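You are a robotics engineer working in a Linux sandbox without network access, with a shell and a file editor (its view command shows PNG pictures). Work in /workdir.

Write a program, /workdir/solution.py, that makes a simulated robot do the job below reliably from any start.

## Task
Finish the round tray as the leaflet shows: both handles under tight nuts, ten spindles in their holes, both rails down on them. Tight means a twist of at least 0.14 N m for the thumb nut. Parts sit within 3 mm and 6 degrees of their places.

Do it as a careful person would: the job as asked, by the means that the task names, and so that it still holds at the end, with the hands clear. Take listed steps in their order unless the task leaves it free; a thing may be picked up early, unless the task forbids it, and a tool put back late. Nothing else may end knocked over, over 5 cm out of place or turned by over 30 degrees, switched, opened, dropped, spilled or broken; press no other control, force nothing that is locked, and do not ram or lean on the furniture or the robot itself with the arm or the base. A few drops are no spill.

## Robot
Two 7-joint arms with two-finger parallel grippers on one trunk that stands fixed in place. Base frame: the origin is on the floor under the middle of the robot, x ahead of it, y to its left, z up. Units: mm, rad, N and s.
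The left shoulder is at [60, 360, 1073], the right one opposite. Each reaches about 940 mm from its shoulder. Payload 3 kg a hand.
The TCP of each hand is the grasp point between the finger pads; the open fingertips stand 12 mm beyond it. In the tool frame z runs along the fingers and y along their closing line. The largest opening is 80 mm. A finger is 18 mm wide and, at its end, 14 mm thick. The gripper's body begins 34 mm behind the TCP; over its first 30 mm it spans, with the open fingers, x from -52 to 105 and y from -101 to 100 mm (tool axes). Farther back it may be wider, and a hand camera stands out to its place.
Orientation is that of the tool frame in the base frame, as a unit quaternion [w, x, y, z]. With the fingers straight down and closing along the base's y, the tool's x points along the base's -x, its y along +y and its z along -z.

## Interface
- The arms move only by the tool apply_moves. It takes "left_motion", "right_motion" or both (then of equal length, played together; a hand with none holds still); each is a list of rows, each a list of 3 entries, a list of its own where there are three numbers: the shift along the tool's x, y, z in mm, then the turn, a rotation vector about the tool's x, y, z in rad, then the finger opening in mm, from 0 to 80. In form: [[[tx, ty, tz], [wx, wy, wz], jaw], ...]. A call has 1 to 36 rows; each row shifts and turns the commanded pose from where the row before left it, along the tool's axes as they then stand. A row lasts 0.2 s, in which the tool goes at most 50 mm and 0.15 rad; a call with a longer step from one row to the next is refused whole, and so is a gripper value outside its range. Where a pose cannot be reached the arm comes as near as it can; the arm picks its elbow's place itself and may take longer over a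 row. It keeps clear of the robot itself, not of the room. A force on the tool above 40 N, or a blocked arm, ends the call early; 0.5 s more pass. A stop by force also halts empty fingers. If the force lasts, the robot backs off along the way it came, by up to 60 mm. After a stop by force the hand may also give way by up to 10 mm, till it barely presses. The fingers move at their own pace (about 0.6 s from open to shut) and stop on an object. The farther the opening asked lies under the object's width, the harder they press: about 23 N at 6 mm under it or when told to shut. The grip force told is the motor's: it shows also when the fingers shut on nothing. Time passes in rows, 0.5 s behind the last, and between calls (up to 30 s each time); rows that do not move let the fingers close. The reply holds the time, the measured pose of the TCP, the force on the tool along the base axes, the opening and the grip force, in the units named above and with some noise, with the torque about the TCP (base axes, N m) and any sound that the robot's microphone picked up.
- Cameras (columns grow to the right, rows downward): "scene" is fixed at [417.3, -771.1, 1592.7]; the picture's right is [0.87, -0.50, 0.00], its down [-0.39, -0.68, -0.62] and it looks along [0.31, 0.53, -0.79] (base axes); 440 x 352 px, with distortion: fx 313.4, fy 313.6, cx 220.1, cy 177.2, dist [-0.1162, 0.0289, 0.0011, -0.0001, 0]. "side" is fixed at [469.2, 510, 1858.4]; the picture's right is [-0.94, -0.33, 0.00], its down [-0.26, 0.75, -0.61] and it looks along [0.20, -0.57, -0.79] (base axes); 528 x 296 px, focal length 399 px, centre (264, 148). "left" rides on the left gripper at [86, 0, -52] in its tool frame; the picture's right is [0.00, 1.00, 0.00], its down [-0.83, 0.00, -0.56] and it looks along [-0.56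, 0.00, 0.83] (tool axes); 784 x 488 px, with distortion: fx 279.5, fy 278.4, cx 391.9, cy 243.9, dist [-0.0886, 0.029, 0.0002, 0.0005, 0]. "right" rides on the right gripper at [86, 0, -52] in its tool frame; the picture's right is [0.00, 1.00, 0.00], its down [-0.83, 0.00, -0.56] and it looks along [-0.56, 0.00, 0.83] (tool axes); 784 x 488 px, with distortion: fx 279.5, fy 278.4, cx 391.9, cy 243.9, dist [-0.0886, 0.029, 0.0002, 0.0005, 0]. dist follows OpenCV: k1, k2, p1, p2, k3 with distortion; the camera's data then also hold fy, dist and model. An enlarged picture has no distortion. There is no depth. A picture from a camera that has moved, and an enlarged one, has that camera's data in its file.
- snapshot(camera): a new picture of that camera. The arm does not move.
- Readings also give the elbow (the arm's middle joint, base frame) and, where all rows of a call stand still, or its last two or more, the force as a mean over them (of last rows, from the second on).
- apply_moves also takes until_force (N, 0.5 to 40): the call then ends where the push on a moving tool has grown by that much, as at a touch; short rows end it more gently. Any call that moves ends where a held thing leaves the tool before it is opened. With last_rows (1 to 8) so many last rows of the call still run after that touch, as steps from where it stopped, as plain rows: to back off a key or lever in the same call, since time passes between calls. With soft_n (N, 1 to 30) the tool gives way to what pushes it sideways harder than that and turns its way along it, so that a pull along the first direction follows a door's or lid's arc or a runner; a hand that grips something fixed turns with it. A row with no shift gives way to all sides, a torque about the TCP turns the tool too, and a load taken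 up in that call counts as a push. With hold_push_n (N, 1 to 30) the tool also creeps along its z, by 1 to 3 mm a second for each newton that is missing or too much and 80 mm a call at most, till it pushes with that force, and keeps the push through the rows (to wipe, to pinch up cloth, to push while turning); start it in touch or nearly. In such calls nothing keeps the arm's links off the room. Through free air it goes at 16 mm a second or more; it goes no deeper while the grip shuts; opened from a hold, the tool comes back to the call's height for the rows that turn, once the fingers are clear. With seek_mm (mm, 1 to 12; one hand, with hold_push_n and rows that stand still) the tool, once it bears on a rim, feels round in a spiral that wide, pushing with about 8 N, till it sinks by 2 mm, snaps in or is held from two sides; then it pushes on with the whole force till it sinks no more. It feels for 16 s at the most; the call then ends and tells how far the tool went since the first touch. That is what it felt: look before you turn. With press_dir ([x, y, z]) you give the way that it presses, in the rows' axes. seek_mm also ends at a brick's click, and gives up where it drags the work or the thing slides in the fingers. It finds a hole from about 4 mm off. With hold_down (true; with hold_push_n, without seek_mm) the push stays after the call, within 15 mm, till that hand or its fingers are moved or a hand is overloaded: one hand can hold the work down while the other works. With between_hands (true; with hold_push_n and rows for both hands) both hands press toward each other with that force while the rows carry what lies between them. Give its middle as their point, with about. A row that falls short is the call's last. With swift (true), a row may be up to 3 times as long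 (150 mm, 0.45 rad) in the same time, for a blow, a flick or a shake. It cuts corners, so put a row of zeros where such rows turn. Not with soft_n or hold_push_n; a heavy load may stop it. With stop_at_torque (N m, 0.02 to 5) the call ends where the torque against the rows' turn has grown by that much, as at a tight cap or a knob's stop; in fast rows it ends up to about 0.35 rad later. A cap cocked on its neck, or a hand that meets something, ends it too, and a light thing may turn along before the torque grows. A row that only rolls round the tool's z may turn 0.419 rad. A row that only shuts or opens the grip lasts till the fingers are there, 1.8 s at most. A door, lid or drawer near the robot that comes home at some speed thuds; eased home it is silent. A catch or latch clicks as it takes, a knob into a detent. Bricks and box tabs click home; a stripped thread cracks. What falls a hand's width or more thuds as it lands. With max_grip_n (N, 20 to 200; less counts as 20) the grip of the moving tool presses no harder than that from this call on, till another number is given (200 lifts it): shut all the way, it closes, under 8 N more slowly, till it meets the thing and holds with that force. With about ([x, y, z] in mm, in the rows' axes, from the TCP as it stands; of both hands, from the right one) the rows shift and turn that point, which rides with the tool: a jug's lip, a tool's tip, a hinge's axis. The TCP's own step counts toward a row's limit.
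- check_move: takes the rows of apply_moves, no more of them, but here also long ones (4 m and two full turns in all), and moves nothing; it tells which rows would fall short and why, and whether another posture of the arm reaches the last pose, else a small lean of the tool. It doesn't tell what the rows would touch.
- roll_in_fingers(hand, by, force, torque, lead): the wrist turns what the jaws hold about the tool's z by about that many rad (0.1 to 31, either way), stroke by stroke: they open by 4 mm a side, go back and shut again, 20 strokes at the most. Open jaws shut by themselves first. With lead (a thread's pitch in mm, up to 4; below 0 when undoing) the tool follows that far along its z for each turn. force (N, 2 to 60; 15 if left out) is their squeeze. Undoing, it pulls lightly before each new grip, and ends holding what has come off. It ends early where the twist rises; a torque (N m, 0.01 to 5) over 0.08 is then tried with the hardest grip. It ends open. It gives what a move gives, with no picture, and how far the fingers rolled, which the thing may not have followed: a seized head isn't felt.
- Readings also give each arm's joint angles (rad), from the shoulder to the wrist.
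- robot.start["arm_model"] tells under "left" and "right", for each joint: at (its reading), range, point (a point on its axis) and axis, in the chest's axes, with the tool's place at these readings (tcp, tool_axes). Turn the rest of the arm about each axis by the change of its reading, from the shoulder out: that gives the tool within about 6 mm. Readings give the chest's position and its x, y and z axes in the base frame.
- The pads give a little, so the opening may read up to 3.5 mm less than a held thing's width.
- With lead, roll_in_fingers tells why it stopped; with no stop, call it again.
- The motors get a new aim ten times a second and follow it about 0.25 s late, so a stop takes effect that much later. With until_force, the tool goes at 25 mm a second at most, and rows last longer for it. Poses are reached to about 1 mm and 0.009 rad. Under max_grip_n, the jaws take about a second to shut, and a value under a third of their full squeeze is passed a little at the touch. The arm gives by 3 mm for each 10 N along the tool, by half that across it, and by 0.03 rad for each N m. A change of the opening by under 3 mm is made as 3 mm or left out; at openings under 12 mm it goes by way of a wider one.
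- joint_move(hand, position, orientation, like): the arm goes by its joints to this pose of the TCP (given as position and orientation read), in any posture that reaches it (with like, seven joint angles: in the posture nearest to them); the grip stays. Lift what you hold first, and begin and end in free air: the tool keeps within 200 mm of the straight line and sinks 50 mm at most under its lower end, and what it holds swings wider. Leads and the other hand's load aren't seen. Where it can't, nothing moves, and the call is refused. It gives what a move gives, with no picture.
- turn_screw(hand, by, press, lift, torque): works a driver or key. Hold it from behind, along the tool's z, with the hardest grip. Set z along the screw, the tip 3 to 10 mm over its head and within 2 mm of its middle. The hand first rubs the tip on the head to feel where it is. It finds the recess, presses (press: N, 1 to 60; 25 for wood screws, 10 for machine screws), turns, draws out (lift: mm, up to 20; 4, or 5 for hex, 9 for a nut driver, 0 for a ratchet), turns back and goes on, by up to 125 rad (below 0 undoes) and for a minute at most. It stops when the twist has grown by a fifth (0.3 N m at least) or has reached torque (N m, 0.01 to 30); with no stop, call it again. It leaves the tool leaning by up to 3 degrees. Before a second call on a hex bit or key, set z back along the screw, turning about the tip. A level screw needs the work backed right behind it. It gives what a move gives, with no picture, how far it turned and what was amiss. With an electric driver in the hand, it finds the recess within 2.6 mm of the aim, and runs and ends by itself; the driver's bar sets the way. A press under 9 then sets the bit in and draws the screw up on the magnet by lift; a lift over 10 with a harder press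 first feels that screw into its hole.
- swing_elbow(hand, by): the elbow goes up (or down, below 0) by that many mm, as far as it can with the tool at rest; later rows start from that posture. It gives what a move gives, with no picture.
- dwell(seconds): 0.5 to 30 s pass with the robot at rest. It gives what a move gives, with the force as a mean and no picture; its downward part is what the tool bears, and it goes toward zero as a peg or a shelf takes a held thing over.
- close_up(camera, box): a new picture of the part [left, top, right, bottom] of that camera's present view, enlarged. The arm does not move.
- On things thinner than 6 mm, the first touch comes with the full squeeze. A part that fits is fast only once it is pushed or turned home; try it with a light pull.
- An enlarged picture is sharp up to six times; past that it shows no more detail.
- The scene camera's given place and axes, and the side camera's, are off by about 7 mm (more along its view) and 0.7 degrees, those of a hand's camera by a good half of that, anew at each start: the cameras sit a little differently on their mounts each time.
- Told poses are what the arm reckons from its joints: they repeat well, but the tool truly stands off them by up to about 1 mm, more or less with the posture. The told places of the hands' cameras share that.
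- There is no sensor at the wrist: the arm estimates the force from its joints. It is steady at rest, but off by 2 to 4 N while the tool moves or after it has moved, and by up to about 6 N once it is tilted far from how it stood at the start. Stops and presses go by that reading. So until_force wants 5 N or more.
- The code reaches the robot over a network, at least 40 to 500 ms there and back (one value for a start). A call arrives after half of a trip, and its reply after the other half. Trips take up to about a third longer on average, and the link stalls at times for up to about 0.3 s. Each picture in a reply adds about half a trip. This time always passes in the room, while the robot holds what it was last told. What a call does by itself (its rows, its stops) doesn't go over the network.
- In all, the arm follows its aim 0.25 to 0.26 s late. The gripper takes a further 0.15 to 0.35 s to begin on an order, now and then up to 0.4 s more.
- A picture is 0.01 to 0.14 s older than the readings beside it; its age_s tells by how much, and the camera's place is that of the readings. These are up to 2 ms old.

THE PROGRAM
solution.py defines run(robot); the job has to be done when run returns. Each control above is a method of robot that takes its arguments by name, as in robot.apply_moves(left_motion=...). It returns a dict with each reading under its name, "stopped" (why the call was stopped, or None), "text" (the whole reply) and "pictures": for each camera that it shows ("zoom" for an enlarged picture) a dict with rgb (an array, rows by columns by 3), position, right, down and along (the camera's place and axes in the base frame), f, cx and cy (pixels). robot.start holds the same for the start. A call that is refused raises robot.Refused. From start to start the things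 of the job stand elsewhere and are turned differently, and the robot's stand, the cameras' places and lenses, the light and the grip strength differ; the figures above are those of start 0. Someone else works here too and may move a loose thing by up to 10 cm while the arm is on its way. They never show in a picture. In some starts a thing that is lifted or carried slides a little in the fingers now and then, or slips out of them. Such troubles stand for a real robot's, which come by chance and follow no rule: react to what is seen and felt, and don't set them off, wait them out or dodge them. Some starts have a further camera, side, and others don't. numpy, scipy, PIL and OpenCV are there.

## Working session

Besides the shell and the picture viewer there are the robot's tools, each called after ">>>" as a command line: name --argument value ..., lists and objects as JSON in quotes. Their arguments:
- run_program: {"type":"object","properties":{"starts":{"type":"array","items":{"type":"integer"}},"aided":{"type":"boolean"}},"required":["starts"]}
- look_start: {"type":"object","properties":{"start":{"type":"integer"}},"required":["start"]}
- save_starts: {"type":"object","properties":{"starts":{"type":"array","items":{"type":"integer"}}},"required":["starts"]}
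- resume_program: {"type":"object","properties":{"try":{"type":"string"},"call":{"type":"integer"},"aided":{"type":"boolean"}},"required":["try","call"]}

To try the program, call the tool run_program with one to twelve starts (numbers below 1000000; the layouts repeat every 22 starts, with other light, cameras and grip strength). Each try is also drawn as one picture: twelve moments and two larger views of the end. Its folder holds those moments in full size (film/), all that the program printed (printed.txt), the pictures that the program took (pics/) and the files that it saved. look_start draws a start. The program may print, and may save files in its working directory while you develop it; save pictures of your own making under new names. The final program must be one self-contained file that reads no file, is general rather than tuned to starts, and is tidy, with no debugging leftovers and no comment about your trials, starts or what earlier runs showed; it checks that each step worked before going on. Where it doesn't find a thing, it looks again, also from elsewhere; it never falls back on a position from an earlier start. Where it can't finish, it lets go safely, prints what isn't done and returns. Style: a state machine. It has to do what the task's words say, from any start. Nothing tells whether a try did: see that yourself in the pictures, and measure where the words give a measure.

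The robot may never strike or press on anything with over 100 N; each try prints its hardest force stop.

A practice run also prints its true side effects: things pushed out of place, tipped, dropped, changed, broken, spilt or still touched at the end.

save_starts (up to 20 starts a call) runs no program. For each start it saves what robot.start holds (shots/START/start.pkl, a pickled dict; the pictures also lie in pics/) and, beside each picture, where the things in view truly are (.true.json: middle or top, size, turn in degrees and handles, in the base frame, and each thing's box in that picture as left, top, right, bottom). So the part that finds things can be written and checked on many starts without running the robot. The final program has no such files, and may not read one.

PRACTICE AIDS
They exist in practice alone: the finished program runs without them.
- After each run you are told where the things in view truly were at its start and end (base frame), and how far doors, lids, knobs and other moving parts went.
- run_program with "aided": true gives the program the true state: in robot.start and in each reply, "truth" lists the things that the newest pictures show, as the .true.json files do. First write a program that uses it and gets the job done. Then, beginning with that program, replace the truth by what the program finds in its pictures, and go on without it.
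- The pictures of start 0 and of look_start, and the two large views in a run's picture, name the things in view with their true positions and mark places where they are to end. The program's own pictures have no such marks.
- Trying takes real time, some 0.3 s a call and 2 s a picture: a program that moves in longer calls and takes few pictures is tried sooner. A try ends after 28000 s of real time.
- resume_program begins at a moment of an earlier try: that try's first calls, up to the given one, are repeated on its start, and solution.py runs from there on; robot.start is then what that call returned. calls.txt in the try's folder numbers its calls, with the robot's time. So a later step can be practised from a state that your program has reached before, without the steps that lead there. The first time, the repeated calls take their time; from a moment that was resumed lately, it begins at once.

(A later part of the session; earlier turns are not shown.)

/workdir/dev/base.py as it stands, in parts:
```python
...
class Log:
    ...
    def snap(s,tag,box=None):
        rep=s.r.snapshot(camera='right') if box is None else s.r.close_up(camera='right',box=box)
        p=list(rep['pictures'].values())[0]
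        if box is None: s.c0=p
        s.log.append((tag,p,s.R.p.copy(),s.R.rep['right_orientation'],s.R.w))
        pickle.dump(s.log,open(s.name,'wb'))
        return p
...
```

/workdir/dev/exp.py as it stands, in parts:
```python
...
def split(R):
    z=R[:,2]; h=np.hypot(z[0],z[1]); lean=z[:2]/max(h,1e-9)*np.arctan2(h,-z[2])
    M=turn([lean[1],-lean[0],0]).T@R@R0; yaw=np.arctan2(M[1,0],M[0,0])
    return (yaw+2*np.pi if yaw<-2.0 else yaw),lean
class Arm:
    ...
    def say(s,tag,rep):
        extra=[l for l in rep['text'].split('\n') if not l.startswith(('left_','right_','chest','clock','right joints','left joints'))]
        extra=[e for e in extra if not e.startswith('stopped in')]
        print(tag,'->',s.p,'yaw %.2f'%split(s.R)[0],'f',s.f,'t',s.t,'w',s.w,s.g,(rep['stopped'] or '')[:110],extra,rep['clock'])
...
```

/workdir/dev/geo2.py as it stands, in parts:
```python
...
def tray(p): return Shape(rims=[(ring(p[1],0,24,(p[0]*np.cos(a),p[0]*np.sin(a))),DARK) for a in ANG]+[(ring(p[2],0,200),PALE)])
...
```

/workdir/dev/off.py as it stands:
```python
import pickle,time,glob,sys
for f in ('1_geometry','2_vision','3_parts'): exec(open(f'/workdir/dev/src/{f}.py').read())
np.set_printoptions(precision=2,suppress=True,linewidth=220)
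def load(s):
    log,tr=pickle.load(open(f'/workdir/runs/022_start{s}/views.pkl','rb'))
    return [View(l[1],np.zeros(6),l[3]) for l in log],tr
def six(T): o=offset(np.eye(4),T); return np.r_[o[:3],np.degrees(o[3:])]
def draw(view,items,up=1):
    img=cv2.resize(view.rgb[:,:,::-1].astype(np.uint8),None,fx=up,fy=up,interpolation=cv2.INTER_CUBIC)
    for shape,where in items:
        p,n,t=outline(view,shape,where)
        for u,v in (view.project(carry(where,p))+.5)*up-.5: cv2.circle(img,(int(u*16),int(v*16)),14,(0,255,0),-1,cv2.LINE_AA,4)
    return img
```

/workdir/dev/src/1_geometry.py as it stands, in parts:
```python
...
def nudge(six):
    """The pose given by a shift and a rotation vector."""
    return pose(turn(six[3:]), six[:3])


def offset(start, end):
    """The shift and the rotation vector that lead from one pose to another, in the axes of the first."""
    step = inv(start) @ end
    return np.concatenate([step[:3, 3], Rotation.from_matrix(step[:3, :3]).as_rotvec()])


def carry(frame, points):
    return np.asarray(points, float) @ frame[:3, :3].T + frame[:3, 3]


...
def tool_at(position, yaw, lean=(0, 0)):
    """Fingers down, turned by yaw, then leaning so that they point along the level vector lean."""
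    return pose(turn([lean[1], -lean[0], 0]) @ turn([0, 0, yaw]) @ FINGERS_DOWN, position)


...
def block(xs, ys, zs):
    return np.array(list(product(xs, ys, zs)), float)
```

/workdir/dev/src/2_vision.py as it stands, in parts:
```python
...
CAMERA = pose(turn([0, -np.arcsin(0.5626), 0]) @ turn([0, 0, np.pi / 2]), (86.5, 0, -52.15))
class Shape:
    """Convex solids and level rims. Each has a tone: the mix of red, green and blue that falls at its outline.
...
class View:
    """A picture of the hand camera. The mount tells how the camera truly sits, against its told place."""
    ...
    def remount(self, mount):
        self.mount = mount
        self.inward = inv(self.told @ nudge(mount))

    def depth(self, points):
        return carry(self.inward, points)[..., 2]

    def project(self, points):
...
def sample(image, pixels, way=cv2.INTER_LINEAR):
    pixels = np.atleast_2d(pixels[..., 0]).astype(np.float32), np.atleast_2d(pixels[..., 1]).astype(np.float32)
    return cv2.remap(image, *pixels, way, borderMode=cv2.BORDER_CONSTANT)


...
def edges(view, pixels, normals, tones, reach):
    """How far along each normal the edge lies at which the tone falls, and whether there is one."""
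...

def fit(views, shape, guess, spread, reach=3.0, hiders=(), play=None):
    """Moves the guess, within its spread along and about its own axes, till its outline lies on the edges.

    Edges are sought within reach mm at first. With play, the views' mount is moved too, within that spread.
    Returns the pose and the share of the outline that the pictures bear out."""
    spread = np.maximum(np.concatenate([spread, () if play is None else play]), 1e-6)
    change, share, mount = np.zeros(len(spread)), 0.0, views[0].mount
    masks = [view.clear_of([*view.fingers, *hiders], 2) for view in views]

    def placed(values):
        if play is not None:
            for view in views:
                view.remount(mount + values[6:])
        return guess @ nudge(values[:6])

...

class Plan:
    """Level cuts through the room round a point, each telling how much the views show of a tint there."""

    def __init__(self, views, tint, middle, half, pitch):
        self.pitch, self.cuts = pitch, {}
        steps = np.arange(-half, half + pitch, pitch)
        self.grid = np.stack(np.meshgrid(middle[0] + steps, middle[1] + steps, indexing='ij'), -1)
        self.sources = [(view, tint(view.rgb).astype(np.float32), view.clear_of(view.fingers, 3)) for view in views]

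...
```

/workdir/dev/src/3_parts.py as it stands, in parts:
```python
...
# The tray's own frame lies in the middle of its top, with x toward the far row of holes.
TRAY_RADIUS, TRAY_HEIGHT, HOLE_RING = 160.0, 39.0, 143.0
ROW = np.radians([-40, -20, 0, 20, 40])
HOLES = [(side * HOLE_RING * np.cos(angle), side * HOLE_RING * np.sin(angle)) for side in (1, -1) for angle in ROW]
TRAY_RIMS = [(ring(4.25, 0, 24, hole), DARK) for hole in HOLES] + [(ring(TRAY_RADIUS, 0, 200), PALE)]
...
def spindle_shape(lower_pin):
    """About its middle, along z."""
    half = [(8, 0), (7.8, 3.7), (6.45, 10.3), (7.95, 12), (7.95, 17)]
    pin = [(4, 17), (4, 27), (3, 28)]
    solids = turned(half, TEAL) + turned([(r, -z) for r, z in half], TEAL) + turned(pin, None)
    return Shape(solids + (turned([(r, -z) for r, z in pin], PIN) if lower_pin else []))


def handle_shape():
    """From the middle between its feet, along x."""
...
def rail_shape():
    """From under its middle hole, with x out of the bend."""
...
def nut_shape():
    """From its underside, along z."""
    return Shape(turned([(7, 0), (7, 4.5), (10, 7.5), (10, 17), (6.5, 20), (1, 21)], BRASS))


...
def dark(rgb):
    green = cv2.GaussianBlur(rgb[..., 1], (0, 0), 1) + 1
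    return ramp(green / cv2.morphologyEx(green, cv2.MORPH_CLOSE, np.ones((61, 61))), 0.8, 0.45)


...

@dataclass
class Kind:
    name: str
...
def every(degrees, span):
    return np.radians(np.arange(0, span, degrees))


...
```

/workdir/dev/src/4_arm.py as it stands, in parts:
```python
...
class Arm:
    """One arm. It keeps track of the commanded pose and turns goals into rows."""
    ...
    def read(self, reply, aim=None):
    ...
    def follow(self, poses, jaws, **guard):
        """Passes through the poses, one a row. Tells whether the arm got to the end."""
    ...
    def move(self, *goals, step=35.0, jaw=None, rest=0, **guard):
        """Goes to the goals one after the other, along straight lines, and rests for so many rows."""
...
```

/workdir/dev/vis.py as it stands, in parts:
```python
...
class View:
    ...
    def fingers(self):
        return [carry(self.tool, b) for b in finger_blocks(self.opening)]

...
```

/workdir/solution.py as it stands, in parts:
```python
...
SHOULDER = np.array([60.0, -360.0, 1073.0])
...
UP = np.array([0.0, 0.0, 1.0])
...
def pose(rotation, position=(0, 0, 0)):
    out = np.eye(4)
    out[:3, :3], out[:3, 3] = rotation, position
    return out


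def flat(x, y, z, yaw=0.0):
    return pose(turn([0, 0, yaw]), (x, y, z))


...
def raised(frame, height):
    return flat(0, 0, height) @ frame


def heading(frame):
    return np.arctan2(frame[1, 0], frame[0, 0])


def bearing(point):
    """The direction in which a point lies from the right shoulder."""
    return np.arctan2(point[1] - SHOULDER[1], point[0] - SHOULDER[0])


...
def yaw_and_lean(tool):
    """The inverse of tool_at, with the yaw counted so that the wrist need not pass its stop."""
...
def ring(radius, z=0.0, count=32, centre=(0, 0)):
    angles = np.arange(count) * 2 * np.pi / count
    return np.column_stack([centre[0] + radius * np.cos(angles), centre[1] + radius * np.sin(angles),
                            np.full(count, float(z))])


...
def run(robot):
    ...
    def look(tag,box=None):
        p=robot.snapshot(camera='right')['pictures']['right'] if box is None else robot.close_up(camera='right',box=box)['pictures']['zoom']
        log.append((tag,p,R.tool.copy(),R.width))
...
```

View /tmp/s.png

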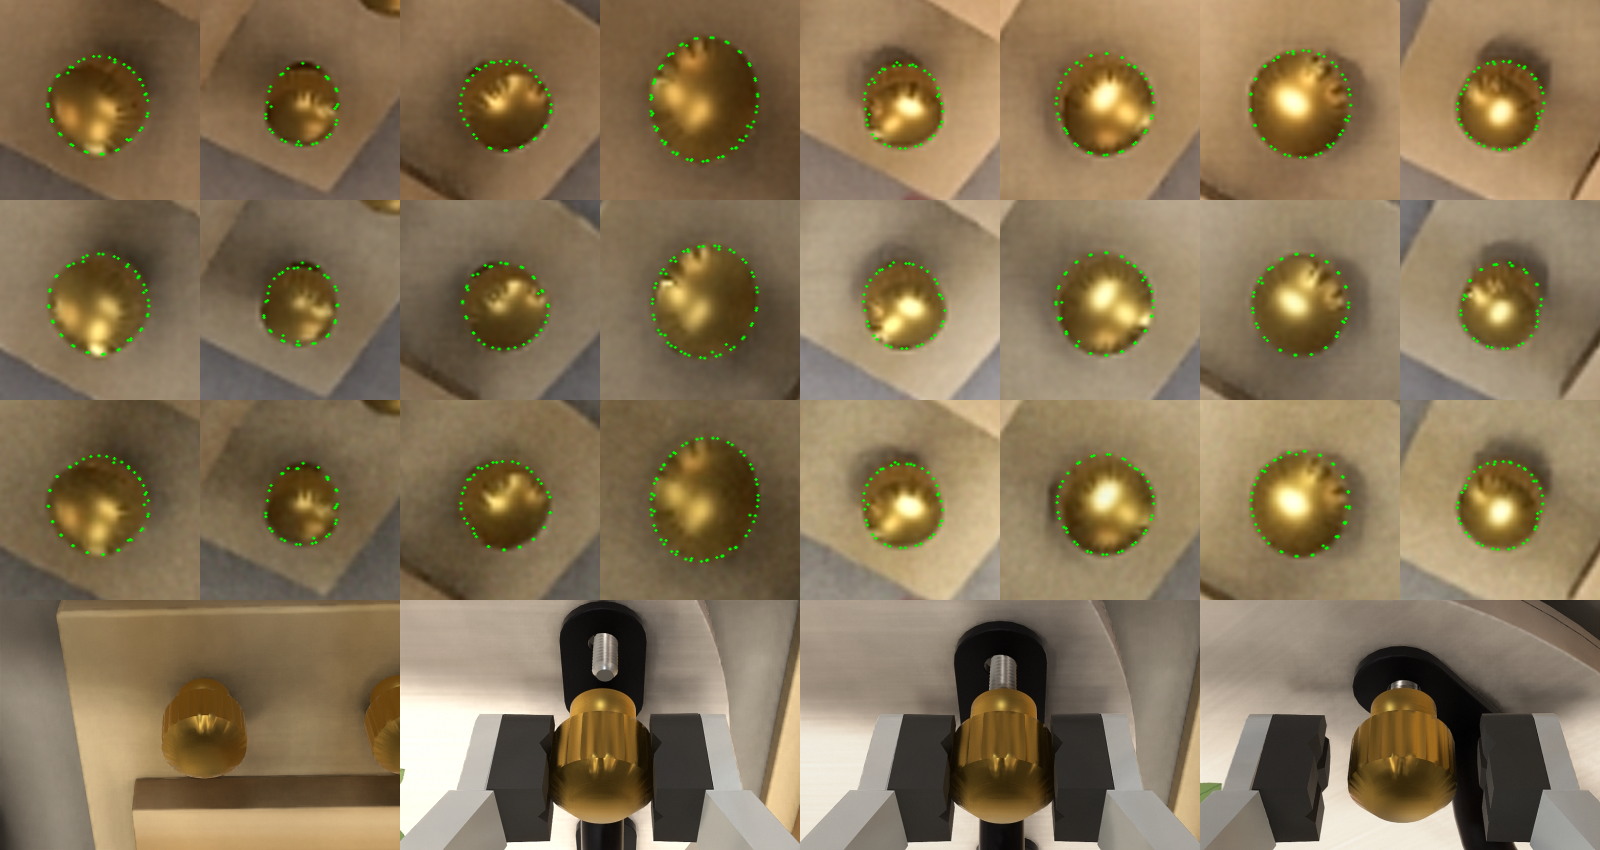

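```bash
cd /workdir && cat > /tmp/hand.py <<'E'
import pickle
def run(robot):
    L=Arm(robot,'left'); R=Arm(robot,'right'); log=[]
    def lmove(goal,n):
        a=L.aim; d=offset(a,goal); L.follow([a@nudge(d*k/n) for k in range(1,n+1)]+[goal]*2,[80]*(n+2))
    R.move(tool_at([520,-170,980],0),jaw=32)
    lmove(tool_at([520,230,1100],-np.pi/2),14)
    lmove(tool_at([520,180,1085],-np.pi/2,(0,-0.97)),10)
    for yaw in (0,np.pi/2,-np.pi/2):
        R.move(tool_at([520,-170,980],yaw),rest=2)
        log.append((robot.close_up(camera='left',box=[232,130,552,330])['pictures']['zoom'],R.tool.copy()))
    R.move(tool_at([520,-130,1050],np.pi/2,(0,1.2)),rest=2)
    log.append((robot.close_up(camera='left',box=[192,100,592,350])['pictures']['zoom'],R.tool.copy()))
    pickle.dump(log,open('hand.pkl','wb'))
E
cat dev/src/1_geometry.py dev/src/4_arm.py /tmp/hand.py > solution.py
```

```text
(no output)
```

>>> run_program --starts '[0]'

```text
start 0: the program ran to its end; ended at 30 s after 11 calls; force stops 0; side effects: none; picture: runs/023_start0/film.png
truly, at the start (base frame, mm): rose tray board middle [757.0, -256.0, 747.0], turned -87.0 degrees; spindle middle [872.0, 112.0, 758.0], turned -89.0 degrees; spindle middle [874.0, 47.0, 758.0], turned -89.0 degrees; spindle middle [875.0, -18.0, 758.0], turned -89.0 degrees; spindle middle [817.0, 111.0, 758.0], turned -89.0 degrees; spindle middle [819.0, 46.0, 758.0], turned -89.0 degrees; spindle middle [820.0, -19.0, 758.0], turned -89.0 degrees; spindle middle [762.0, 109.0, 758.0], turned -89.0 degrees; spindle middle [764.0, 44.0, 758.0], turned -89.0 degrees; spindle middle [765.0, -21.0, 758.0], turned -89.0 degrees; spindle middle [707.0, 108.0, 758.0], turned -89.0 degrees; curved rail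 middle [760.0, -493.0, 736.0], turned 4.0 degrees; bow handle middle [767.0, -600.0, 748.0], turned -86.0 degrees; curved rail middle [764.0, -545.0, 736.0], turned 4.0 degrees; bow handle middle [770.0, -645.0, 748.0], turned -86.0 degrees; thumb nut middle [654.0, 117.0, 739.0], turned 1.0 degrees
truly, at the end (base frame, mm): rose tray board middle [757.0, -256.0, 747.0], turned -87.0 degrees; spindle middle [872.0, 112.0, 758.0], turned -89.0 degrees; spindle middle [874.0, 47.0, 758.0], turned -89.0 degrees; spindle middle [875.0, -18.0, 758.0], turned -89.0 degrees; spindle middle [817.0, 111.0, 758.0], turned -89.0 degrees; spindle middle [819.0, 46.0, 758.0], turned -89.0 degrees; spindle middle [820.0, -19.0, 758.0], turned -89.0 degrees; spindle middle [762.0, 109.0, 758.0], turned -89.0 degrees; spindle middle [764.0, 44.0, 758.0], turned -89.0 degrees; spindle middle [765.0, -21.0, 758.0], turned -89.0 degrees; spindle middle [707.0, 108.0, 758.0], turned -89.0 degrees; curved rail middle [760.0, -493.0, 736.0], turned 4.0 degrees; bow handle middle [767.0, -600.0, 748.0], turned -86.0 degrees; curved rail middle [764.0, -545.0, 736.0], turned 4.0 degrees; bow handle middle [770.0, -645.0, 748.0], turned -86.0 degrees; thumb nut middle [654.0, 117.0, 739.0], turned 1.0 degrees
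```

```bash
cd /workdir && cat > /tmp/t4.py <<'E'
exec(open('/workdir/dev/off.py').read())
log=pickle.load(open(sorted(glob.glob('runs/*/hand.pkl'))[-1],'rb')); ims=[]
B=[((-9.5,9.5),(16,30.5),(-11,13)),((-9.5,9.5),(-30.5,-16),(-11,13)),((-32,32),(-101,101),(-100,-34)),((-52,105),(-25,25),(-100,-34))]
for p,T in log:
    v=View(p,np.zeros(6),0); im=p['rgb'][:,:,::-1].copy()
    for b in B:
        c=block(*b); uv=v.project(carry(T,c)).astype(int)
        for i in range(8):
            for j in range(i):
                if (c[i]!=c[j]).sum()==1: cv2.line(im,tuple(uv[i]),tuple(uv[j]),(0,255,0),1)
    ims.append(cv2.resize(im,(784,490)))
cv2.imwrite('/tmp/s.png',np.vstack([np.hstack(ims[:2]),np.hstack(ims[2:])]))
E
python3 /tmp/t4.py
```

```text
(no output)
```

View /tmp/s.png

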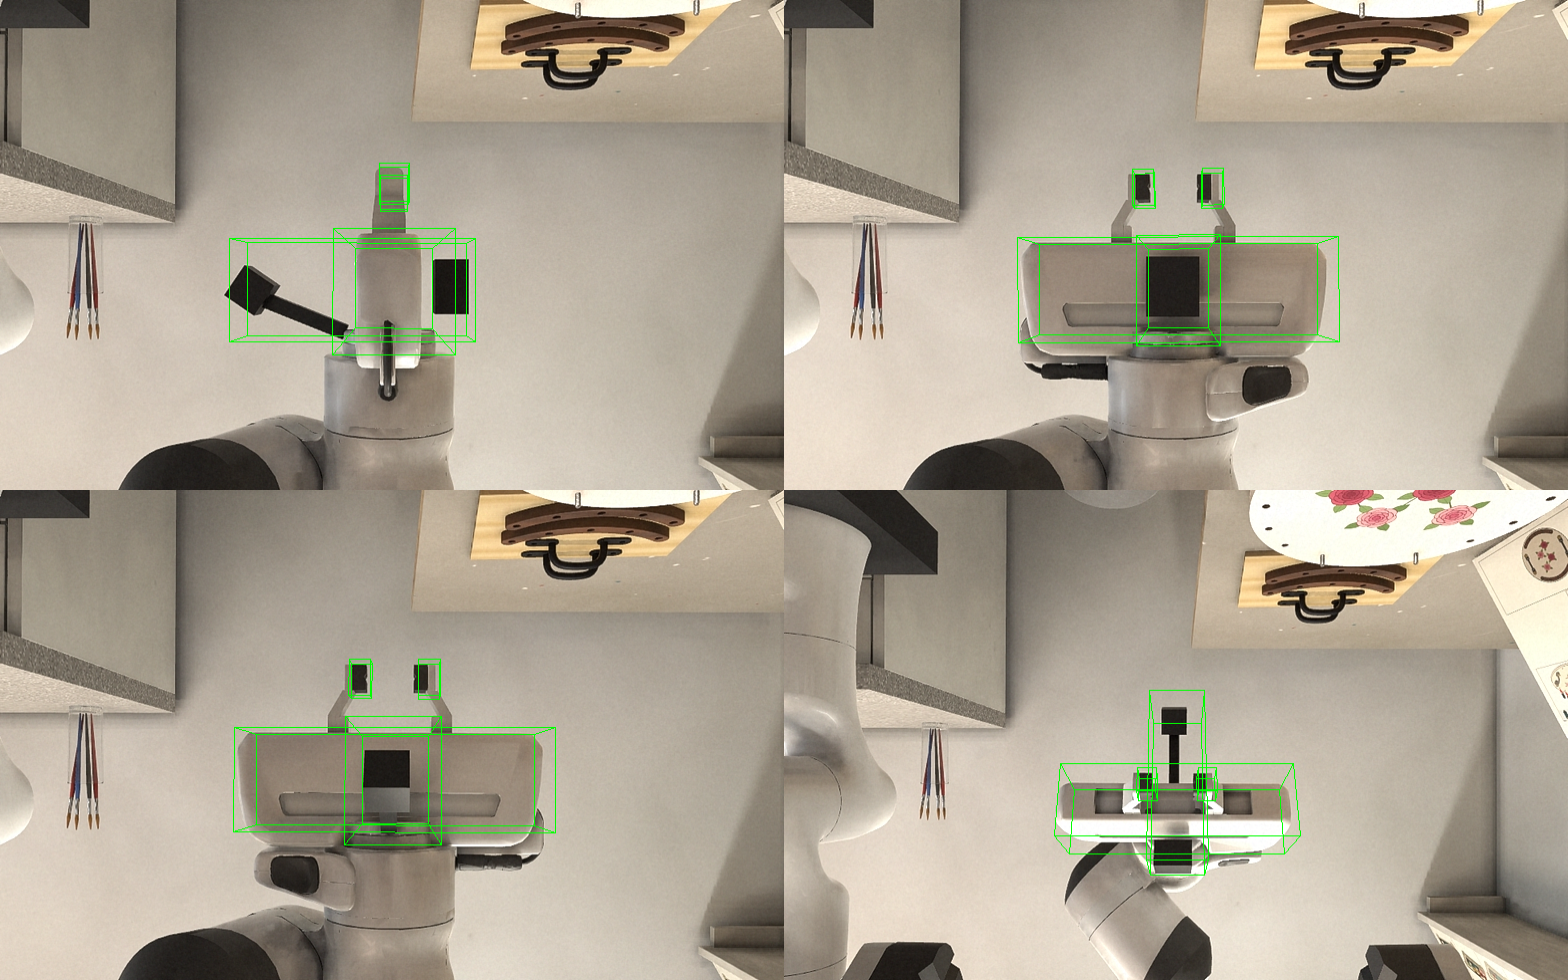

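```bash
cd /workdir && sed -n '/^def run/,$p' runs/015_start0/solution.py; tail -n 22 runs/015_start0/printed.txt | cut -c1-330
```

```text
def run(robot):
    R=Arm(robot,'right'); R.mount=MOUNT0
    R.jaw=0
    N=flat(*R.p[:2],764)
    def nut():
        nonlocal N
        z=R.zoom(R.p+[0,0,-10],25,'nut'); N,sh=fit([z],NUT,flat(*R.p[:2],N[2,3]),[.3,.3,3,0,0,0]); print('   nut',six(N),sh); R.show(z,(NUT,N))
    R.go(jaw=27); R.go([656.2,-132.3,780.5],still=1)
    z=[0,0,0]
    for k in range(13):
        stroke=[[z,z,27]]+[[z,[0,0,-0.39],27]]*4+[[z,z,0]]+[[[0,0,0],[0,0,0.39],0]]*4
        rep=robot.apply_moves(right_motion=stroke); R.upd(rep); R.say('stroke %d'%k,rep)
        tell(R,'tray')
        if k%2==0: nut()
        if rep['stopped'] or abs(truth(rep,'tray')[0]['yaw']+92)>2:
            nut(); break
   truth [([710.0, -256.0, 747.0], -92.0, 0)]
   nut [ 656.22 -132.    763.41   -0.     -0.     -0.  ] 0.8461538461538461
stroke 5 -> [ 655.9 -132.1  780.9] yaw -0.81 f [ 0.  -1.   1.7] t [ 0.15 -0.11 -0.06] w 19.4 22.4  [] 198.3
   truth [([710.0, -256.0, 747.0], -92.0, 0)]
stroke 6 -> [ 656.1 -132.2  780.9] yaw -0.81 f [ 1.4 -0.9  0.4] t [ 0.05 -0.1  -0.1 ] w 19.4 23.2  [] 202.2
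   truth [([709.0, -256.0, 747.0], -92.0, 0)]
   nut [ 656.04 -132.1   763.34   -0.     -0.     -0.  ] 0.844311377245509
stroke 7 -> [ 655.9 -131.7  780.4] yaw -0.81 f [ 0.1 -1.4  2.2] t [ 0.15 -0.1  -0.03] w 19.4 22.7  [] 206.7
   truth [([710.0, -256.0, 747.0], -92.0, 0)]
stroke 8 -> [ 656.1 -132.   780.4] yaw -0.81 f [-0.6 -1.2  0.9] t [ 0.05 -0.16 -0.19] w 19.4 22.7  [] 210.7
   truth [([709.0, -256.0, 747.0], -92.0, 0)]
   nut [ 655.95 -131.92  763.44   -0.     -0.     -0.  ] 0.8975903614457831
stroke 9 -> [ 655.9 -131.6  780.5] yaw -0.81 f [-0.8 -1.9  0.9] t [ 0.15 -0.19 -0.03] w 19.4 23.1  [] 215.1
   truth [([710.0, -256.0, 747.0], -92.0, 0)]
stroke 10 -> [ 656.3 -132.1  780.8] yaw -0.81 f [ 1.7 -1.4  0.9] t [ 0.11 -0.07  0.1 ] w 19.4 22.6  [] 219.1
   truth [([709.0, -256.0, 747.0], -92.0, 0)]
   nut [ 656.25 -132.01  763.34   -0.     -0.     -0.  ] 0.8313253012048193
stroke 11 -> [ 655.9 -132.   780.5] yaw -0.81 f [ 0.7 -1.9  1.6] t [ 0.22 -0.07  0.02] w 19.4 23.1  [] 223.5
   truth [([709.0, -256.0, 747.0], -92.0, 0)]
stroke 12 -> [ 656.1 -131.9  780.5] yaw -0.81 f [ 0.3 -1.2  0.7] t [ 0.29 -0.01  0.24] w 19.4 23.2  [] 227.3
   truth [([709.0, -256.0, 747.0], -92.0, 0)]
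   nut [ 655.93 -131.88  763.65   -0.     -0.     -0.  ] 0.8630952380952381
```

```bash
cd /workdir && python3 - <<'E'
p='dev/src/2_vision.py'; s=open(p).read()
s=s.replace('''def fit(views, shape, guess, spread, reach=3.0, hiders=(), play=None):
    """Moves the guess, within its spread along and about its own axes, till its outline lies on the edges.

    Edges are sought within reach mm at first. With play, the views' mount is moved too, within that spread.
    Returns the pose and the share of the outline that the pictures bear out."""
''','''def fit(views, shape, guess, spread, reach=3.0, hiders=(), about=None, play=None):
    """Moves the guess till the shape's outline lies on the edges, which are sought within reach mm at first.

    The spread tells how far it may shift along and turn about the axes of the pose about (else: level axes).
    With play, the views' mount is moved too. Returns the pose and the share of the outline that is borne out."""
    about = flat(*guess[:3, 3]) if about is None else about
    local = inv(about) @ guess
''')
s=s.replace("return guess @ nudge(values[:6])","return about @ nudge(values[:6]) @ local")
s=s.replace("class Plan:","class Cuts:").replace("self.cuts","self.made")
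open(p,'w').write(s)
p='dev/src/3_parts.py'; s=open(p).read()
s=s.replace("160.0, 39.0, 143.0","160.0, 39.5, 143.0")
a=s.index('@dataclass\nclass Kind')
s=s[:a]+'''def every(degrees, span=360):
    return np.radians(np.arange(0, span, degrees))


@dataclass(eq=False)
class Kind:
    name: str
    shape: Shape            # as it shows where it rests
    held: Shape             # as it shows in the air
    tint: object            # tells for each pixel how like the part's colour it is
    sure: float             # the share of its outline that must be borne out
    rests: list             # how it can rest: a pose, the turns that differ, and the levels over the table
    apart: float            # the least distance between two of them
    alike: list             # the turns that leave it the same
    grips: list             # where the tool may be, in its own axes, and how much that is disliked
    width: float            # the opening that is read when it is held
    jaw: float              # the opening with which it is approached and let go
    entry: float            # how far over its seat it first meets it

    def stencils(self, rest, turns, level):
        """For each turn: its pose, the middles of its solids, and points close round its footprint."""
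        clouds = [cloud for cloud, tone in self.shape.solids if tone is not None]
        within = np.array([cloud.mean(0) for cloud in clouds])
        footprint = np.full((300, 300), 255, np.uint8)
        for cloud in clouds:
            corners = (carry(rest, cloud)[:, :2] + 150).round().astype(np.int32)
            cv2.fillConvexPoly(footprint, cv2.convexHull(corners), 0)
        grown = (cv2.distanceTransform(footprint, cv2.DIST_L2, 5) < 6).astype(np.uint8)
        border = cv2.findContours(grown, cv2.RETR_EXTERNAL, cv2.CHAIN_APPROX_NONE)[0][0][:, 0] - 150.0
        border = border[::max(len(border) // 20, 8)]
        middles = carry(rest, within)
        nearest = norm(border[:, None] - middles[None, :, :2], axis=2).argmin(1)
        around = carry(inv(rest), np.column_stack([border, middles[nearest, 2]]))
        return [(flat(0, 0, level, yaw) @ rest, within, around) for yaw in turns]


BOARD, HOLDER = 9.0, 21.0
LEVELS = (0.0, BOARD, HOLDER, TRAY_HEIGHT)
ROUND = [flat(0, 0, 0, yaw) for yaw in every(15)]

HANDLE = Kind(
    'handle', handle_shape(), handle_shape(), dark, sure=0.72, apart=25, width=9.4, jaw=30, entry=15,
    rests=[(flat(0, 0, 0), every(5, 180), LEVELS)],
    alike=[flat(0, 0, 0), flat(0, 0, 0, np.pi)], grips=[(tool_at((0, 0, 34), 0), 0)])
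NUT = Kind(
    'nut', nut_shape(), nut_shape(), brass, sure=0.62, apart=18, width=19.3, jaw=31, entry=5,
    rests=[(flat(0, 0, 0), [0], LEVELS)],
    alike=ROUND, grips=[(tool_at((0, 0, 17), 0), 0)])
SPINDLE = Kind(
    'spindle', spindle_shape(False), spindle_shape(True), teal, sure=0.75, apart=15, width=15.1, jaw=28, entry=11,
    rests=[(flat(0, 0, 17), [0], [HOLDER])],
    alike=ROUND, grips=[(tool_at((0, 0, 12), 0), 0)])
RAIL = Kind(
    'rail', rail_shape(), rail_shape(), dark, sure=0.76, apart=22, width=20.2, jaw=32, entry=11,
    rests=[(flat(0, 0, 0), every(4), LEVELS)],
    alike=[flat(0, 0, 0)],
    grips=[(tool_at((HOLE_RING * (np.cos(a) - 1), HOLE_RING * np.sin(a), 15.5), a + np.pi / 2), 2 * abs(a))
           for a in np.radians([0, -10, 10, -20, 20])])
KINDS = (HANDLE, NUT, SPINDLE, RAIL)

NUT_SET_ON, NUT_DOWN, PITCH = 10.0, 3.9, 1.0


@dataclass(eq=False)
class Part:
    kind: Kind
    pose: np.ndarray

    @property
    def at(self):
        return self.pose[:3, 3]


@dataclass(eq=False)
class Seat:
    name: str
    kind: Kind
    place: np.ndarray       # in the tray's frame
    filled: bool = False
    done: bool = False
    tries: int = 0


def leaflet():
    """The seats in the order in which the leaflet fills them."""
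    sides = (('left', 122), ('right', -122))
    seats = [Seat(f'{side} handle', HANDLE, flat(0, y, 0)) for side, y in sides]
    seats += [Seat(f'{row} {side} nut', NUT, flat(x, y, NUT_SET_ON))
              for side, y in sides for row, x in (('near', -58), ('far', 58))]
    for row, holes, yaw in (('far', HOLES[:5], 0), ('near', HOLES[5:], np.pi)):
        seats += [Seat(f'{row} spindle {k + 1}', SPINDLE, flat(*hole, 17)) for k, hole in enumerate(holes)]
        seats.append(Seat(f'{row} rail', RAIL, flat(*holes[2], 34, yaw)))
    return seats


'''
open(p,'w').write(s)
E
cat > dev/src/4_arm.py <<'E'
# ---------------------------------------------------------------- the arm

class Arm:
    """One arm. It keeps track of the commanded pose and turns goals into rows."""

    def __init__(self, robot, side):
        self.robot, self.side, self.jaw = robot, side, 80.0
        self.read(robot.start)

    def read(self, reply, aim=None):
        w, x, y, z = reply[self.side + '_orientation']
        self.tool = pose(Rotation.from_quat([x, y, z, w]).as_matrix(), reply[self.side + '_position'])
        self.width = reply[self.side + '_width']
        self.stopped = reply['stopped']
        self.astray = aim is not None and (bool(self.stopped) or norm(offset(aim, self.tool)[:3]) > 4)
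        self.aim = self.tool if aim is None or self.astray else aim @ nudge(0.4 * offset(aim, self.tool))

    def play(self, steps, jaws, **guard):
        """Plays steps (shift and turn) with their openings, one a row. Tells whether the arm got to the end."""
        for first in range(0, len(steps), 36):
            rows, aim = [], self.aim
            for step, jaw in zip(steps[first:first + 36], jaws[first:]):
                rows.append([step[:3].tolist(), step[3:].tolist(), float(jaw)])
                aim = aim @ nudge(step)
            self.jaw = rows[-1][2]
            self.read(self.robot.apply_moves(**{self.side + '_motion': rows}, **guard), aim)
            if self.astray:
                return False
        return True

    def move(self, *goals, step=30.0, jaw=None, rest=0, **guard):
        """Goes to the goals one after the other, along straight lines, and then rests for so many rows."""
        steps, aim = [], self.aim
        for goal in goals:
            start, end = (np.hstack([frame[:3, 3], *yaw_and_lean(frame)]) for frame in (aim, goal))
            way = end - start
            count = int(np.ceil(max(norm(way[:3]) / step, (abs(way[3]) + norm(way[4:])) / 0.13, 1)))
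            for at in np.linspace(start, end, count + 1)[1:]:
                exact = offset(aim, tool_at(at[:3], at[3], at[4:]))
                steps.append(np.concatenate([exact[:3].round(1), exact[3:].round(3)]))
                aim = aim @ nudge(steps[-1])
        steps += [np.zeros(6)] * rest
        return self.play(steps, [self.jaw if jaw is None else jaw] * len(steps), **guard)

    def settle(self, goal):
        """Goes a short way and corrects till the tool stands over the goal."""
        for _ in range(4):
            if not self.move(goal, step=4, rest=2, until_force=9):
                return False
            if norm((self.tool - goal)[:2, 3]) < 0.45:
                break
        return True

    def set_jaw(self, jaw):
        return self.move(jaw=jaw, rest=2)


# ---------------------------------------------------------------- choosing how to hold

FINGERTIPS = 13.0


def hand_boxes(jaw):
    """The hand in the tool's axes, as the low and the high corners of boxes."""
    half = jaw / 2
    finger = [((-9.5, half, -11), (9.5, half + 14.5, FINGERTIPS)), ((-12, half + 5, -34), (12, half + 26, -11))]
    other = [((x0, -y1, z0), (x1, -y0, z1)) for (x0, y0, z0), (x1, y1, z1) in finger]
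    body, back = ((-20, -101, -112), (20, 101, -34)), ((-52, -18, -100), (-20, 18, -45))
    camera, wrist = ((20, -15, -100), (105, 15, -49)), ((-48, -90, -260), (48, 90, -105))
    return np.array([*finger, *other, body, back, camera, wrist], float)


def lowest(tool, jaw):
    """The height of the hand's lowest point."""
    return tool[2, 3] + (hand_boxes(jaw) * tool[2, :3]).min(1).sum(1).min()


def stretch(tool):
    """How far the arm is stretched, from the shoulder to the wrist."""
    way = tool[:3, 3] - 207 * tool[:3, 2] - SHOULDER
    along = way @ tool[:3, 2]
    return np.hypot(along, norm(way - along * tool[:3, 2]) - 88)


def strain(tool):
    """How awkward a pose is for the arm: endless where it is out of reach."""
    length = stretch(tool)
    if length > 706 or tool[2, 2] > -0.3:
        return np.inf
    yaw, lean = yaw_and_lean(tool)
    roll = yaw - bearing(tool[:3, 3])
    if not -1.9 < roll < 3.55:
        return np.inf
    return 4 * norm(lean) + 0.05 * abs(roll - 1.5) + 0.06 * max(length - 694, 0)


def crowding(tool, jaw, obstacles, target):
    """How close the hand comes to the obstacles on its way down, and how much they hide the target."""
    boxes = hand_boxes(jaw)
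    points = carry(inv(tool), np.vstack([obstacles[obstacles[:, 2] > tool[2, 3] - 70 + rise] - rise * UP
                                         for rise in (0, 15, 30, 50)]))[:, None]
    gap = norm(np.maximum(np.maximum(boxes[:, 0] - points, points - boxes[:, 1]), 0), axis=2).min(initial=50)
    if gap < 2.5:
        return np.inf
    sight = carry(raised(tool, 20), CAMERA[:3, 3]) - target
    along = (obstacles - target) @ sight / norm(sight)
    beside = norm(np.cross(obstacles - target, sight / norm(sight)), axis=1)[along > 12].min(initial=50)
    return 0.12 * max(10 - gap, 0) + 0.1 * max(12 - beside, 0)


def best_turn(kind, where, grip, floor, obstacles):
    """Of the turns that leave the part the same, the one that suits a grip best, after its cost."""
    near = obstacles[norm(obstacles - where[:3, 3], axis=1) < 220]
    tools = [(where @ alike @ grip, alike) for alike in kind.alike]
    options = [(strain(tool), tool, alike) for tool, alike in tools if lowest(tool, kind.jaw) > floor + 1.5]
    best = np.inf, None
    for cost, tool, alike in sorted(options, key=lambda option: option[0]):
        if cost < best[0]:
            cost += crowding(tool, kind.jaw, near, carry(tool, (0, 0, 10)))
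            best = (cost, alike) if cost < best[0] else best
    return best


def plan_grasp(part, seat, obstacles):
    """The best grip for taking a part and, where a seat's pose is given, for setting it down there.

    Returns the part's pose and the seat's turn as that grip counts them, and the grip; None if there is none."""
    kind, best = part.kind, (np.inf, None)
    floor = np.vstack(kind.shape.clouds(part.pose))[:, 2].min()
    pitches = sorted(np.arange(-11, 12) * 0.06, key=abs)
    for pitch, (plain, dislike), flip in product(pitches, kind.grips, (0, np.pi)):
        if 4 * abs(pitch) + dislike > best[0] or (flip and len(kind.alike) > 1):
            continue
        grip = plain @ flat(0, 0, 0, flip) @ nudge([0, 0, 0, 0, pitch, 0])
        taking, alike = best_turn(kind, part.pose, grip, floor, obstacles)
        if taking + dislike < best[0]:
            setting, twist = (0, None) if seat is None else best_turn(kind, seat, grip, -np.inf, obstacles)
            if taking + setting + dislike < best[0]:
                best = taking + setting + dislike, (part.pose @ alike, twist, grip)
    return best[1]


E
cat > dev/src/5_job.py <<'E'
# ---------------------------------------------------------------- the job

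class State(Enum):
    PARK_LEFT = auto()
    FIND_TRAY = auto()
    CALIBRATE = auto()
    CHOOSE = auto()
    SEARCH = auto()
    SLIDE_TRAY = auto()
    SLIDE_HOLDER = auto()
    PICK = auto()
    PLACE = auto()
    CHECK = auto()
    TIGHTEN = auto()
    INSPECT = auto()
    LEAVE = auto()


LOOKOUTS = [(620, -300), (560, 0), (560, -600), (420, -300)]
STATIONS = [(-70, 280), (-20, -300), (0, 0), (0, 150), (0, -150), (-60, -500), (-140, 400)]
MOST_TRIES = 6
STROKE = 0.78


class Job:
    """Each state is a method that does one step, checks it, and returns the next state."""

    def __init__(self, robot):
        self.robot, self.arm = robot, Arm(robot, 'right')
        self.mount = np.zeros(6)
        self.tray = self.home = None
        self.seats, self.loose = leaflet(), []
        self.seat = self.part = self.grip = self.twist = self.hold = None
        self.leads, self.searches = [], 0
        self.tray_slid, self.holder_slid = np.zeros(3), np.zeros(3)
        self.shift = self.anchor = None
        self.slides = self.inspections = 0

    def run(self):
        state = State.PARK_LEFT
        while state is not None:
            state = getattr(self, state.name.lower())()

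    # ---- what is known

    @property
    def table(self):
        return self.tray[2, 3] - TRAY_HEIGHT

    def seated(self, but=None):
        return [Part(seat.kind, self.tray @ seat.place) for seat in self.seats if seat.filled and seat is not but]

    def loose_of(self, kind):
        return [part for part in self.loose if part.kind is kind]

    def missing(self, kind):
        return sum(seat.kind is kind and not seat.filled for seat in self.seats) - len(self.loose_of(kind))

    def tray_shape(self):
        solids = [(carry(seat.place, cloud), tone if seat.kind is SPINDLE else None)
                  for seat in self.seats if seat.filled for cloud, tone in seat.kind.shape.solids]
        return Shape(solids, TRAY_RIMS)

    def others(self, where):
        """The solids of all parts but the one at this pose."""
        return [cloud for part in self.loose + self.seated() if norm(part.at - where[:3, 3]) > 8
                for cloud in part.kind.shape.clouds(part.pose)]

    def hiders(self, where):
        """What may hide a part at this pose."""
        board = carry(self.tray, np.vstack([ring(TRAY_RADIUS, z, 64) for z in (0, -12)]))
        return self.others(where) + ([board] if where[2, 3] < self.tray[2, 3] - 1 - 17 * (where[2, 2] < 0) and
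                                     norm((where - self.tray)[:2, 3]) > TRAY_RADIUS else [])

    def obstacles(self, part):
        top = np.vstack([ring(radius, 0, int(radius * 0.8)) for radius in np.arange(8, TRAY_RADIUS + 1, 8)])
        points = np.vstack([carry(self.tray, top), *self.others(part.pose)])
        return points[np.unique((points / 2.5).round(), axis=0, return_index=True)[1]]

    # ---- looking

    def look(self):
        return View(self.robot.snapshot(camera='right')['pictures']['right'], self.mount, self.arm.width)

    def look_closer(self, view, point, half):
        """An enlarged picture of so many mm round a point, from where the view was taken."""
        size = np.array(view.rgb.shape[1::-1])
        reach = np.clip(half * view.focal[0] / view.depth(point), 42, size[1] / 2 - 1) * size / size[1]
        middle = np.clip(view.project(point), reach, size - reach)
        box = [int(edge) for edge in (*(middle - reach), *(middle + reach))]
        return View(self.robot.close_up(camera='right', box=box)['pictures']['zoom'], self.mount, self.arm.width)

    def look_round(self, point):
        """Four views from over a point, or from as near to it as the arm reaches."""
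        way = point[:2] - SHOULDER[:2]
        spot = [*(SHOULDER[:2] + way * np.clip(norm(way), 480, 770) / norm(way)), self.tray[2, 3] + 190]
        yaws = bearing(spot) + np.pi / 2 * np.arange(-1, 3)
        views = []
        for yaw in yaws if yaw_and_lean(self.arm.aim)[0] < yaws.mean() else yaws[::-1]:
            self.travel(tool_at(spot, yaw), jaw=80 if self.hold is None else None)
            views.append(self.look())
        return views

    def in_hand(self, view):
        return [] if self.hold is None else self.part.kind.held.clouds(view.tool @ self.hold)

    def seek_tray(self, views, middle, levels):
        """The tray's pose, roughly, from its white disc and the dark spots at its holes."""
        stencils = [(flat(0, 0, z), ring(155, 0, 48), ring(167, 0, 48)) for z in levels]
        for disc, _ in Cuts(views, white, middle, 420, 4).matches(stencils, 0.12, 100):
            turns = [disc @ flat(0, 0, 0, yaw) for yaw in every(1, 180) - np.pi / 2]
            holes = np.array([carry(frame, np.column_stack([HOLES, np.zeros(len(HOLES))])) for frame in turns])
            spots = [cv2.GaussianBlur(dark(view.rgb).astype(np.float32), (0, 0), 4) for view in views]
            darkness = sum(sample(image, view.project(holes)).sum(1) for image, view in zip(spots, views))
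            return turns[darkness.argmax()]
        return None

    def follow_tray(self, views, reach=3.0):
        """Fits the tray where it was last seen. Tells whether it is still there."""
        loose = [cloud for part in self.loose for cloud in part.kind.shape.clouds(part.pose)]
        found, share = fit(views, self.tray_shape(), self.tray, (reach, reach, 0.2, 0, 0, reach / 150), reach,
                           self.in_hand(views[0]) + loose)
        if share > 0.6:
            self.tray = found
        return share > 0.6

    def refind_tray(self):
        for aside in ((0, 0, 0), (-90, 0, 0), (0, 120, 0), (0, -120, 0)):
            views, last = self.look_round(self.tray[:3, 3] + aside), self.tray
            rough = self.seek_tray(views, last[:3, 3], [last[2, 3]])
            if rough is not None:
                self.tray = rough
                if self.follow_tray(views, 7.0) and self.follow_tray(views):
                    return True
                self.tray = last
        return False

    def refit(self, views, kind, guess, spread=(3, 3, 0.7, 0, 0, 0.05)):
        """The best fit of a part near a guess, after its share."""
        hiders, best = self.hiders(guess), (0.0, guess)
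        for reach in (2.0, 4.0, 7.0):
            found, share = fit(views, kind.shape, guess, spread, reach, hiders)
            best = (share, found) if share > best[0] else best
            if share > kind.sure + 0.12:
                break
        return best

    def follow_part(self, views, part):
        share, found = self.refit(views, part.kind, part.pose)
        if share > part.kind.sure - 0.1:
            part.pose = found
        return share > part.kind.sure - 0.1

    def follow_hold(self, views):
        """Fits the held part, which may have slid or pivoted between the fingers."""
        tool, kind = views[0].tool, self.part.kind
        guess, hiders = tool @ self.hold, self.others(tool @ self.hold)
        about = flat(*tool[:3, 3], yaw_and_lean(tool)[0])
        roll = 0.03 if kind is HANDLE else 0.008
        best, share = fit(views, kind.held, guess, (1, 0.6, 0.3, roll, 0.015, 0.008), 2.0, hiders, about)
        for drop in (0, 3, 6, 10) if share < kind.sure + 0.12 else ():
            found, other = fit(views, kind.held, raised(guess, -drop), (3, 1, 3, 4 * roll, 0.12, 0.02), 3.5, hiders, about)
            if other > share + 0.06:
                best, share = found, other
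        if share > kind.sure - 0.15:
            self.hold = inv(tool) @ best
        return share > kind.sure - 0.15

    # ---- moving

    def cruising(self, tool):
        """The pose, raised till the hand and what it holds pass over everything on the table."""
        bottom = min(lowest(tool, self.arm.jaw), tool[2, 3] - 45)
        return raised(tool, max(self.tray[2, 3] + 62 - bottom, 0))

    def travel(self, goal, jaw=None):
        """Goes up, then over the goal, and stays at cruising height."""
        over = self.cruising(self.arm.aim)
        if over[2, 3] > self.arm.aim[2, 3] + 3 and not self.arm.move(over, step=18):
            return False
        return self.arm.move(self.cruising(goal), jaw=jaw, rest=3)

    def lower(self, goal, step=5.0, rest=2):
        return self.arm.move(goal, step=step, rest=rest, until_force=10)

    def holding(self):
        return abs(self.arm.width - self.part.kind.width) < 3.0

    def take_hold(self):
        """Looks twice on the way down to the chosen part, and shuts the fingers on it. Tells whether they hold it."""
        part, arm = self.part, self.arm
        if not self.travel(part.pose @ self.grip, jaw=part.kind.jaw):
            return False
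        views = [self.look()]
        if not self.follow_part(views, part) or not self.lower(raised(part.pose @ self.grip, 30)):
            return False
        views.append(self.look())
        if not self.follow_part(views[1:], part):
            return False
        goal = part.pose @ self.grip
        if not (self.lower(raised(goal, 20), rest=0) and self.lower(goal, step=4)):
            return False
        arm.set_jaw(0)
        if not self.holding():
            arm.set_jaw(part.kind.jaw)
            return False
        self.hold = nudge(offset(arm.tool, goal) * (1, 0, 1, 0, 1, 0)) @ inv(self.grip)
        return True

    def let_go(self):
        self.arm.move(self.arm.tool, rest=1)
        self.arm.set_jaw(max(self.part.kind.jaw, self.arm.width + 8))
        self.hold = None

    def lose(self, where):
        """Gives up the chosen part and has it looked for again."""
        if self.hold is not None:
            self.let_go()
        self.loose = [part for part in self.loose if part is not self.part]
        self.leads.append(where)
        return State.SEARCH

    def slide(self):
        """Takes hold of the chosen part and draws what it stands in along the table. Returns the way gone."""
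        if not self.take_hold():
            return None
        start = self.arm.tool[:3, 3]
        self.arm.move(flat(*self.shift) @ self.arm.aim, step=3, rest=2, until_force=22)
        way = (self.arm.tool[:3, 3] - start) * (1, 1, 0)
        self.let_go()
        self.arm.move(raised(self.arm.aim, 30), step=8)
        return way

    def choose_grasp(self, part, seat=None):
        plan = plan_grasp(part, None if seat is None else self.tray @ seat.place, self.obstacles(part))
        if plan is not None:
            self.part = part
            part.pose, self.twist, self.grip = plan
        return plan is not None

    # ---- the states

    def park_left(self):
        left = Arm(self.robot, 'left')
        left.move(pose(left.tool[:3, :3], SHOULDER * (1, -1, 1) + (340, 60, -20)))
        return State.FIND_TRAY

    def find_tray(self):
        height = SHOULDER[2] - 20
        for x, y in LOOKOUTS:
            views = []
            for aside in (-130, 130):
                self.arm.move(tool_at((x, y + aside, height), 0), rest=2)
                views.append(self.look())
            self.tray = self.seek_tray(views, (x + 130, y), height - np.arange(150, 420, 8))
            if self.tray is not None:
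                return State.CALIBRATE
        return State.LEAVE

    def calibrate(self):
        """Finds how the camera sits on the hand, from upright and leaning views of the tray."""
        views = self.look_round(self.tray[:3, 3])
        for spot, lean in (((-40, -40, 140), (0, -0.35)), ((-20, 0, 140), (0.4, 0)), ((-40, 40, 140), (0, 0.35))):
            self.arm.move(tool_at(self.tray[:3, 3] + spot, np.pi, lean), rest=3)
            views.append(self.look())
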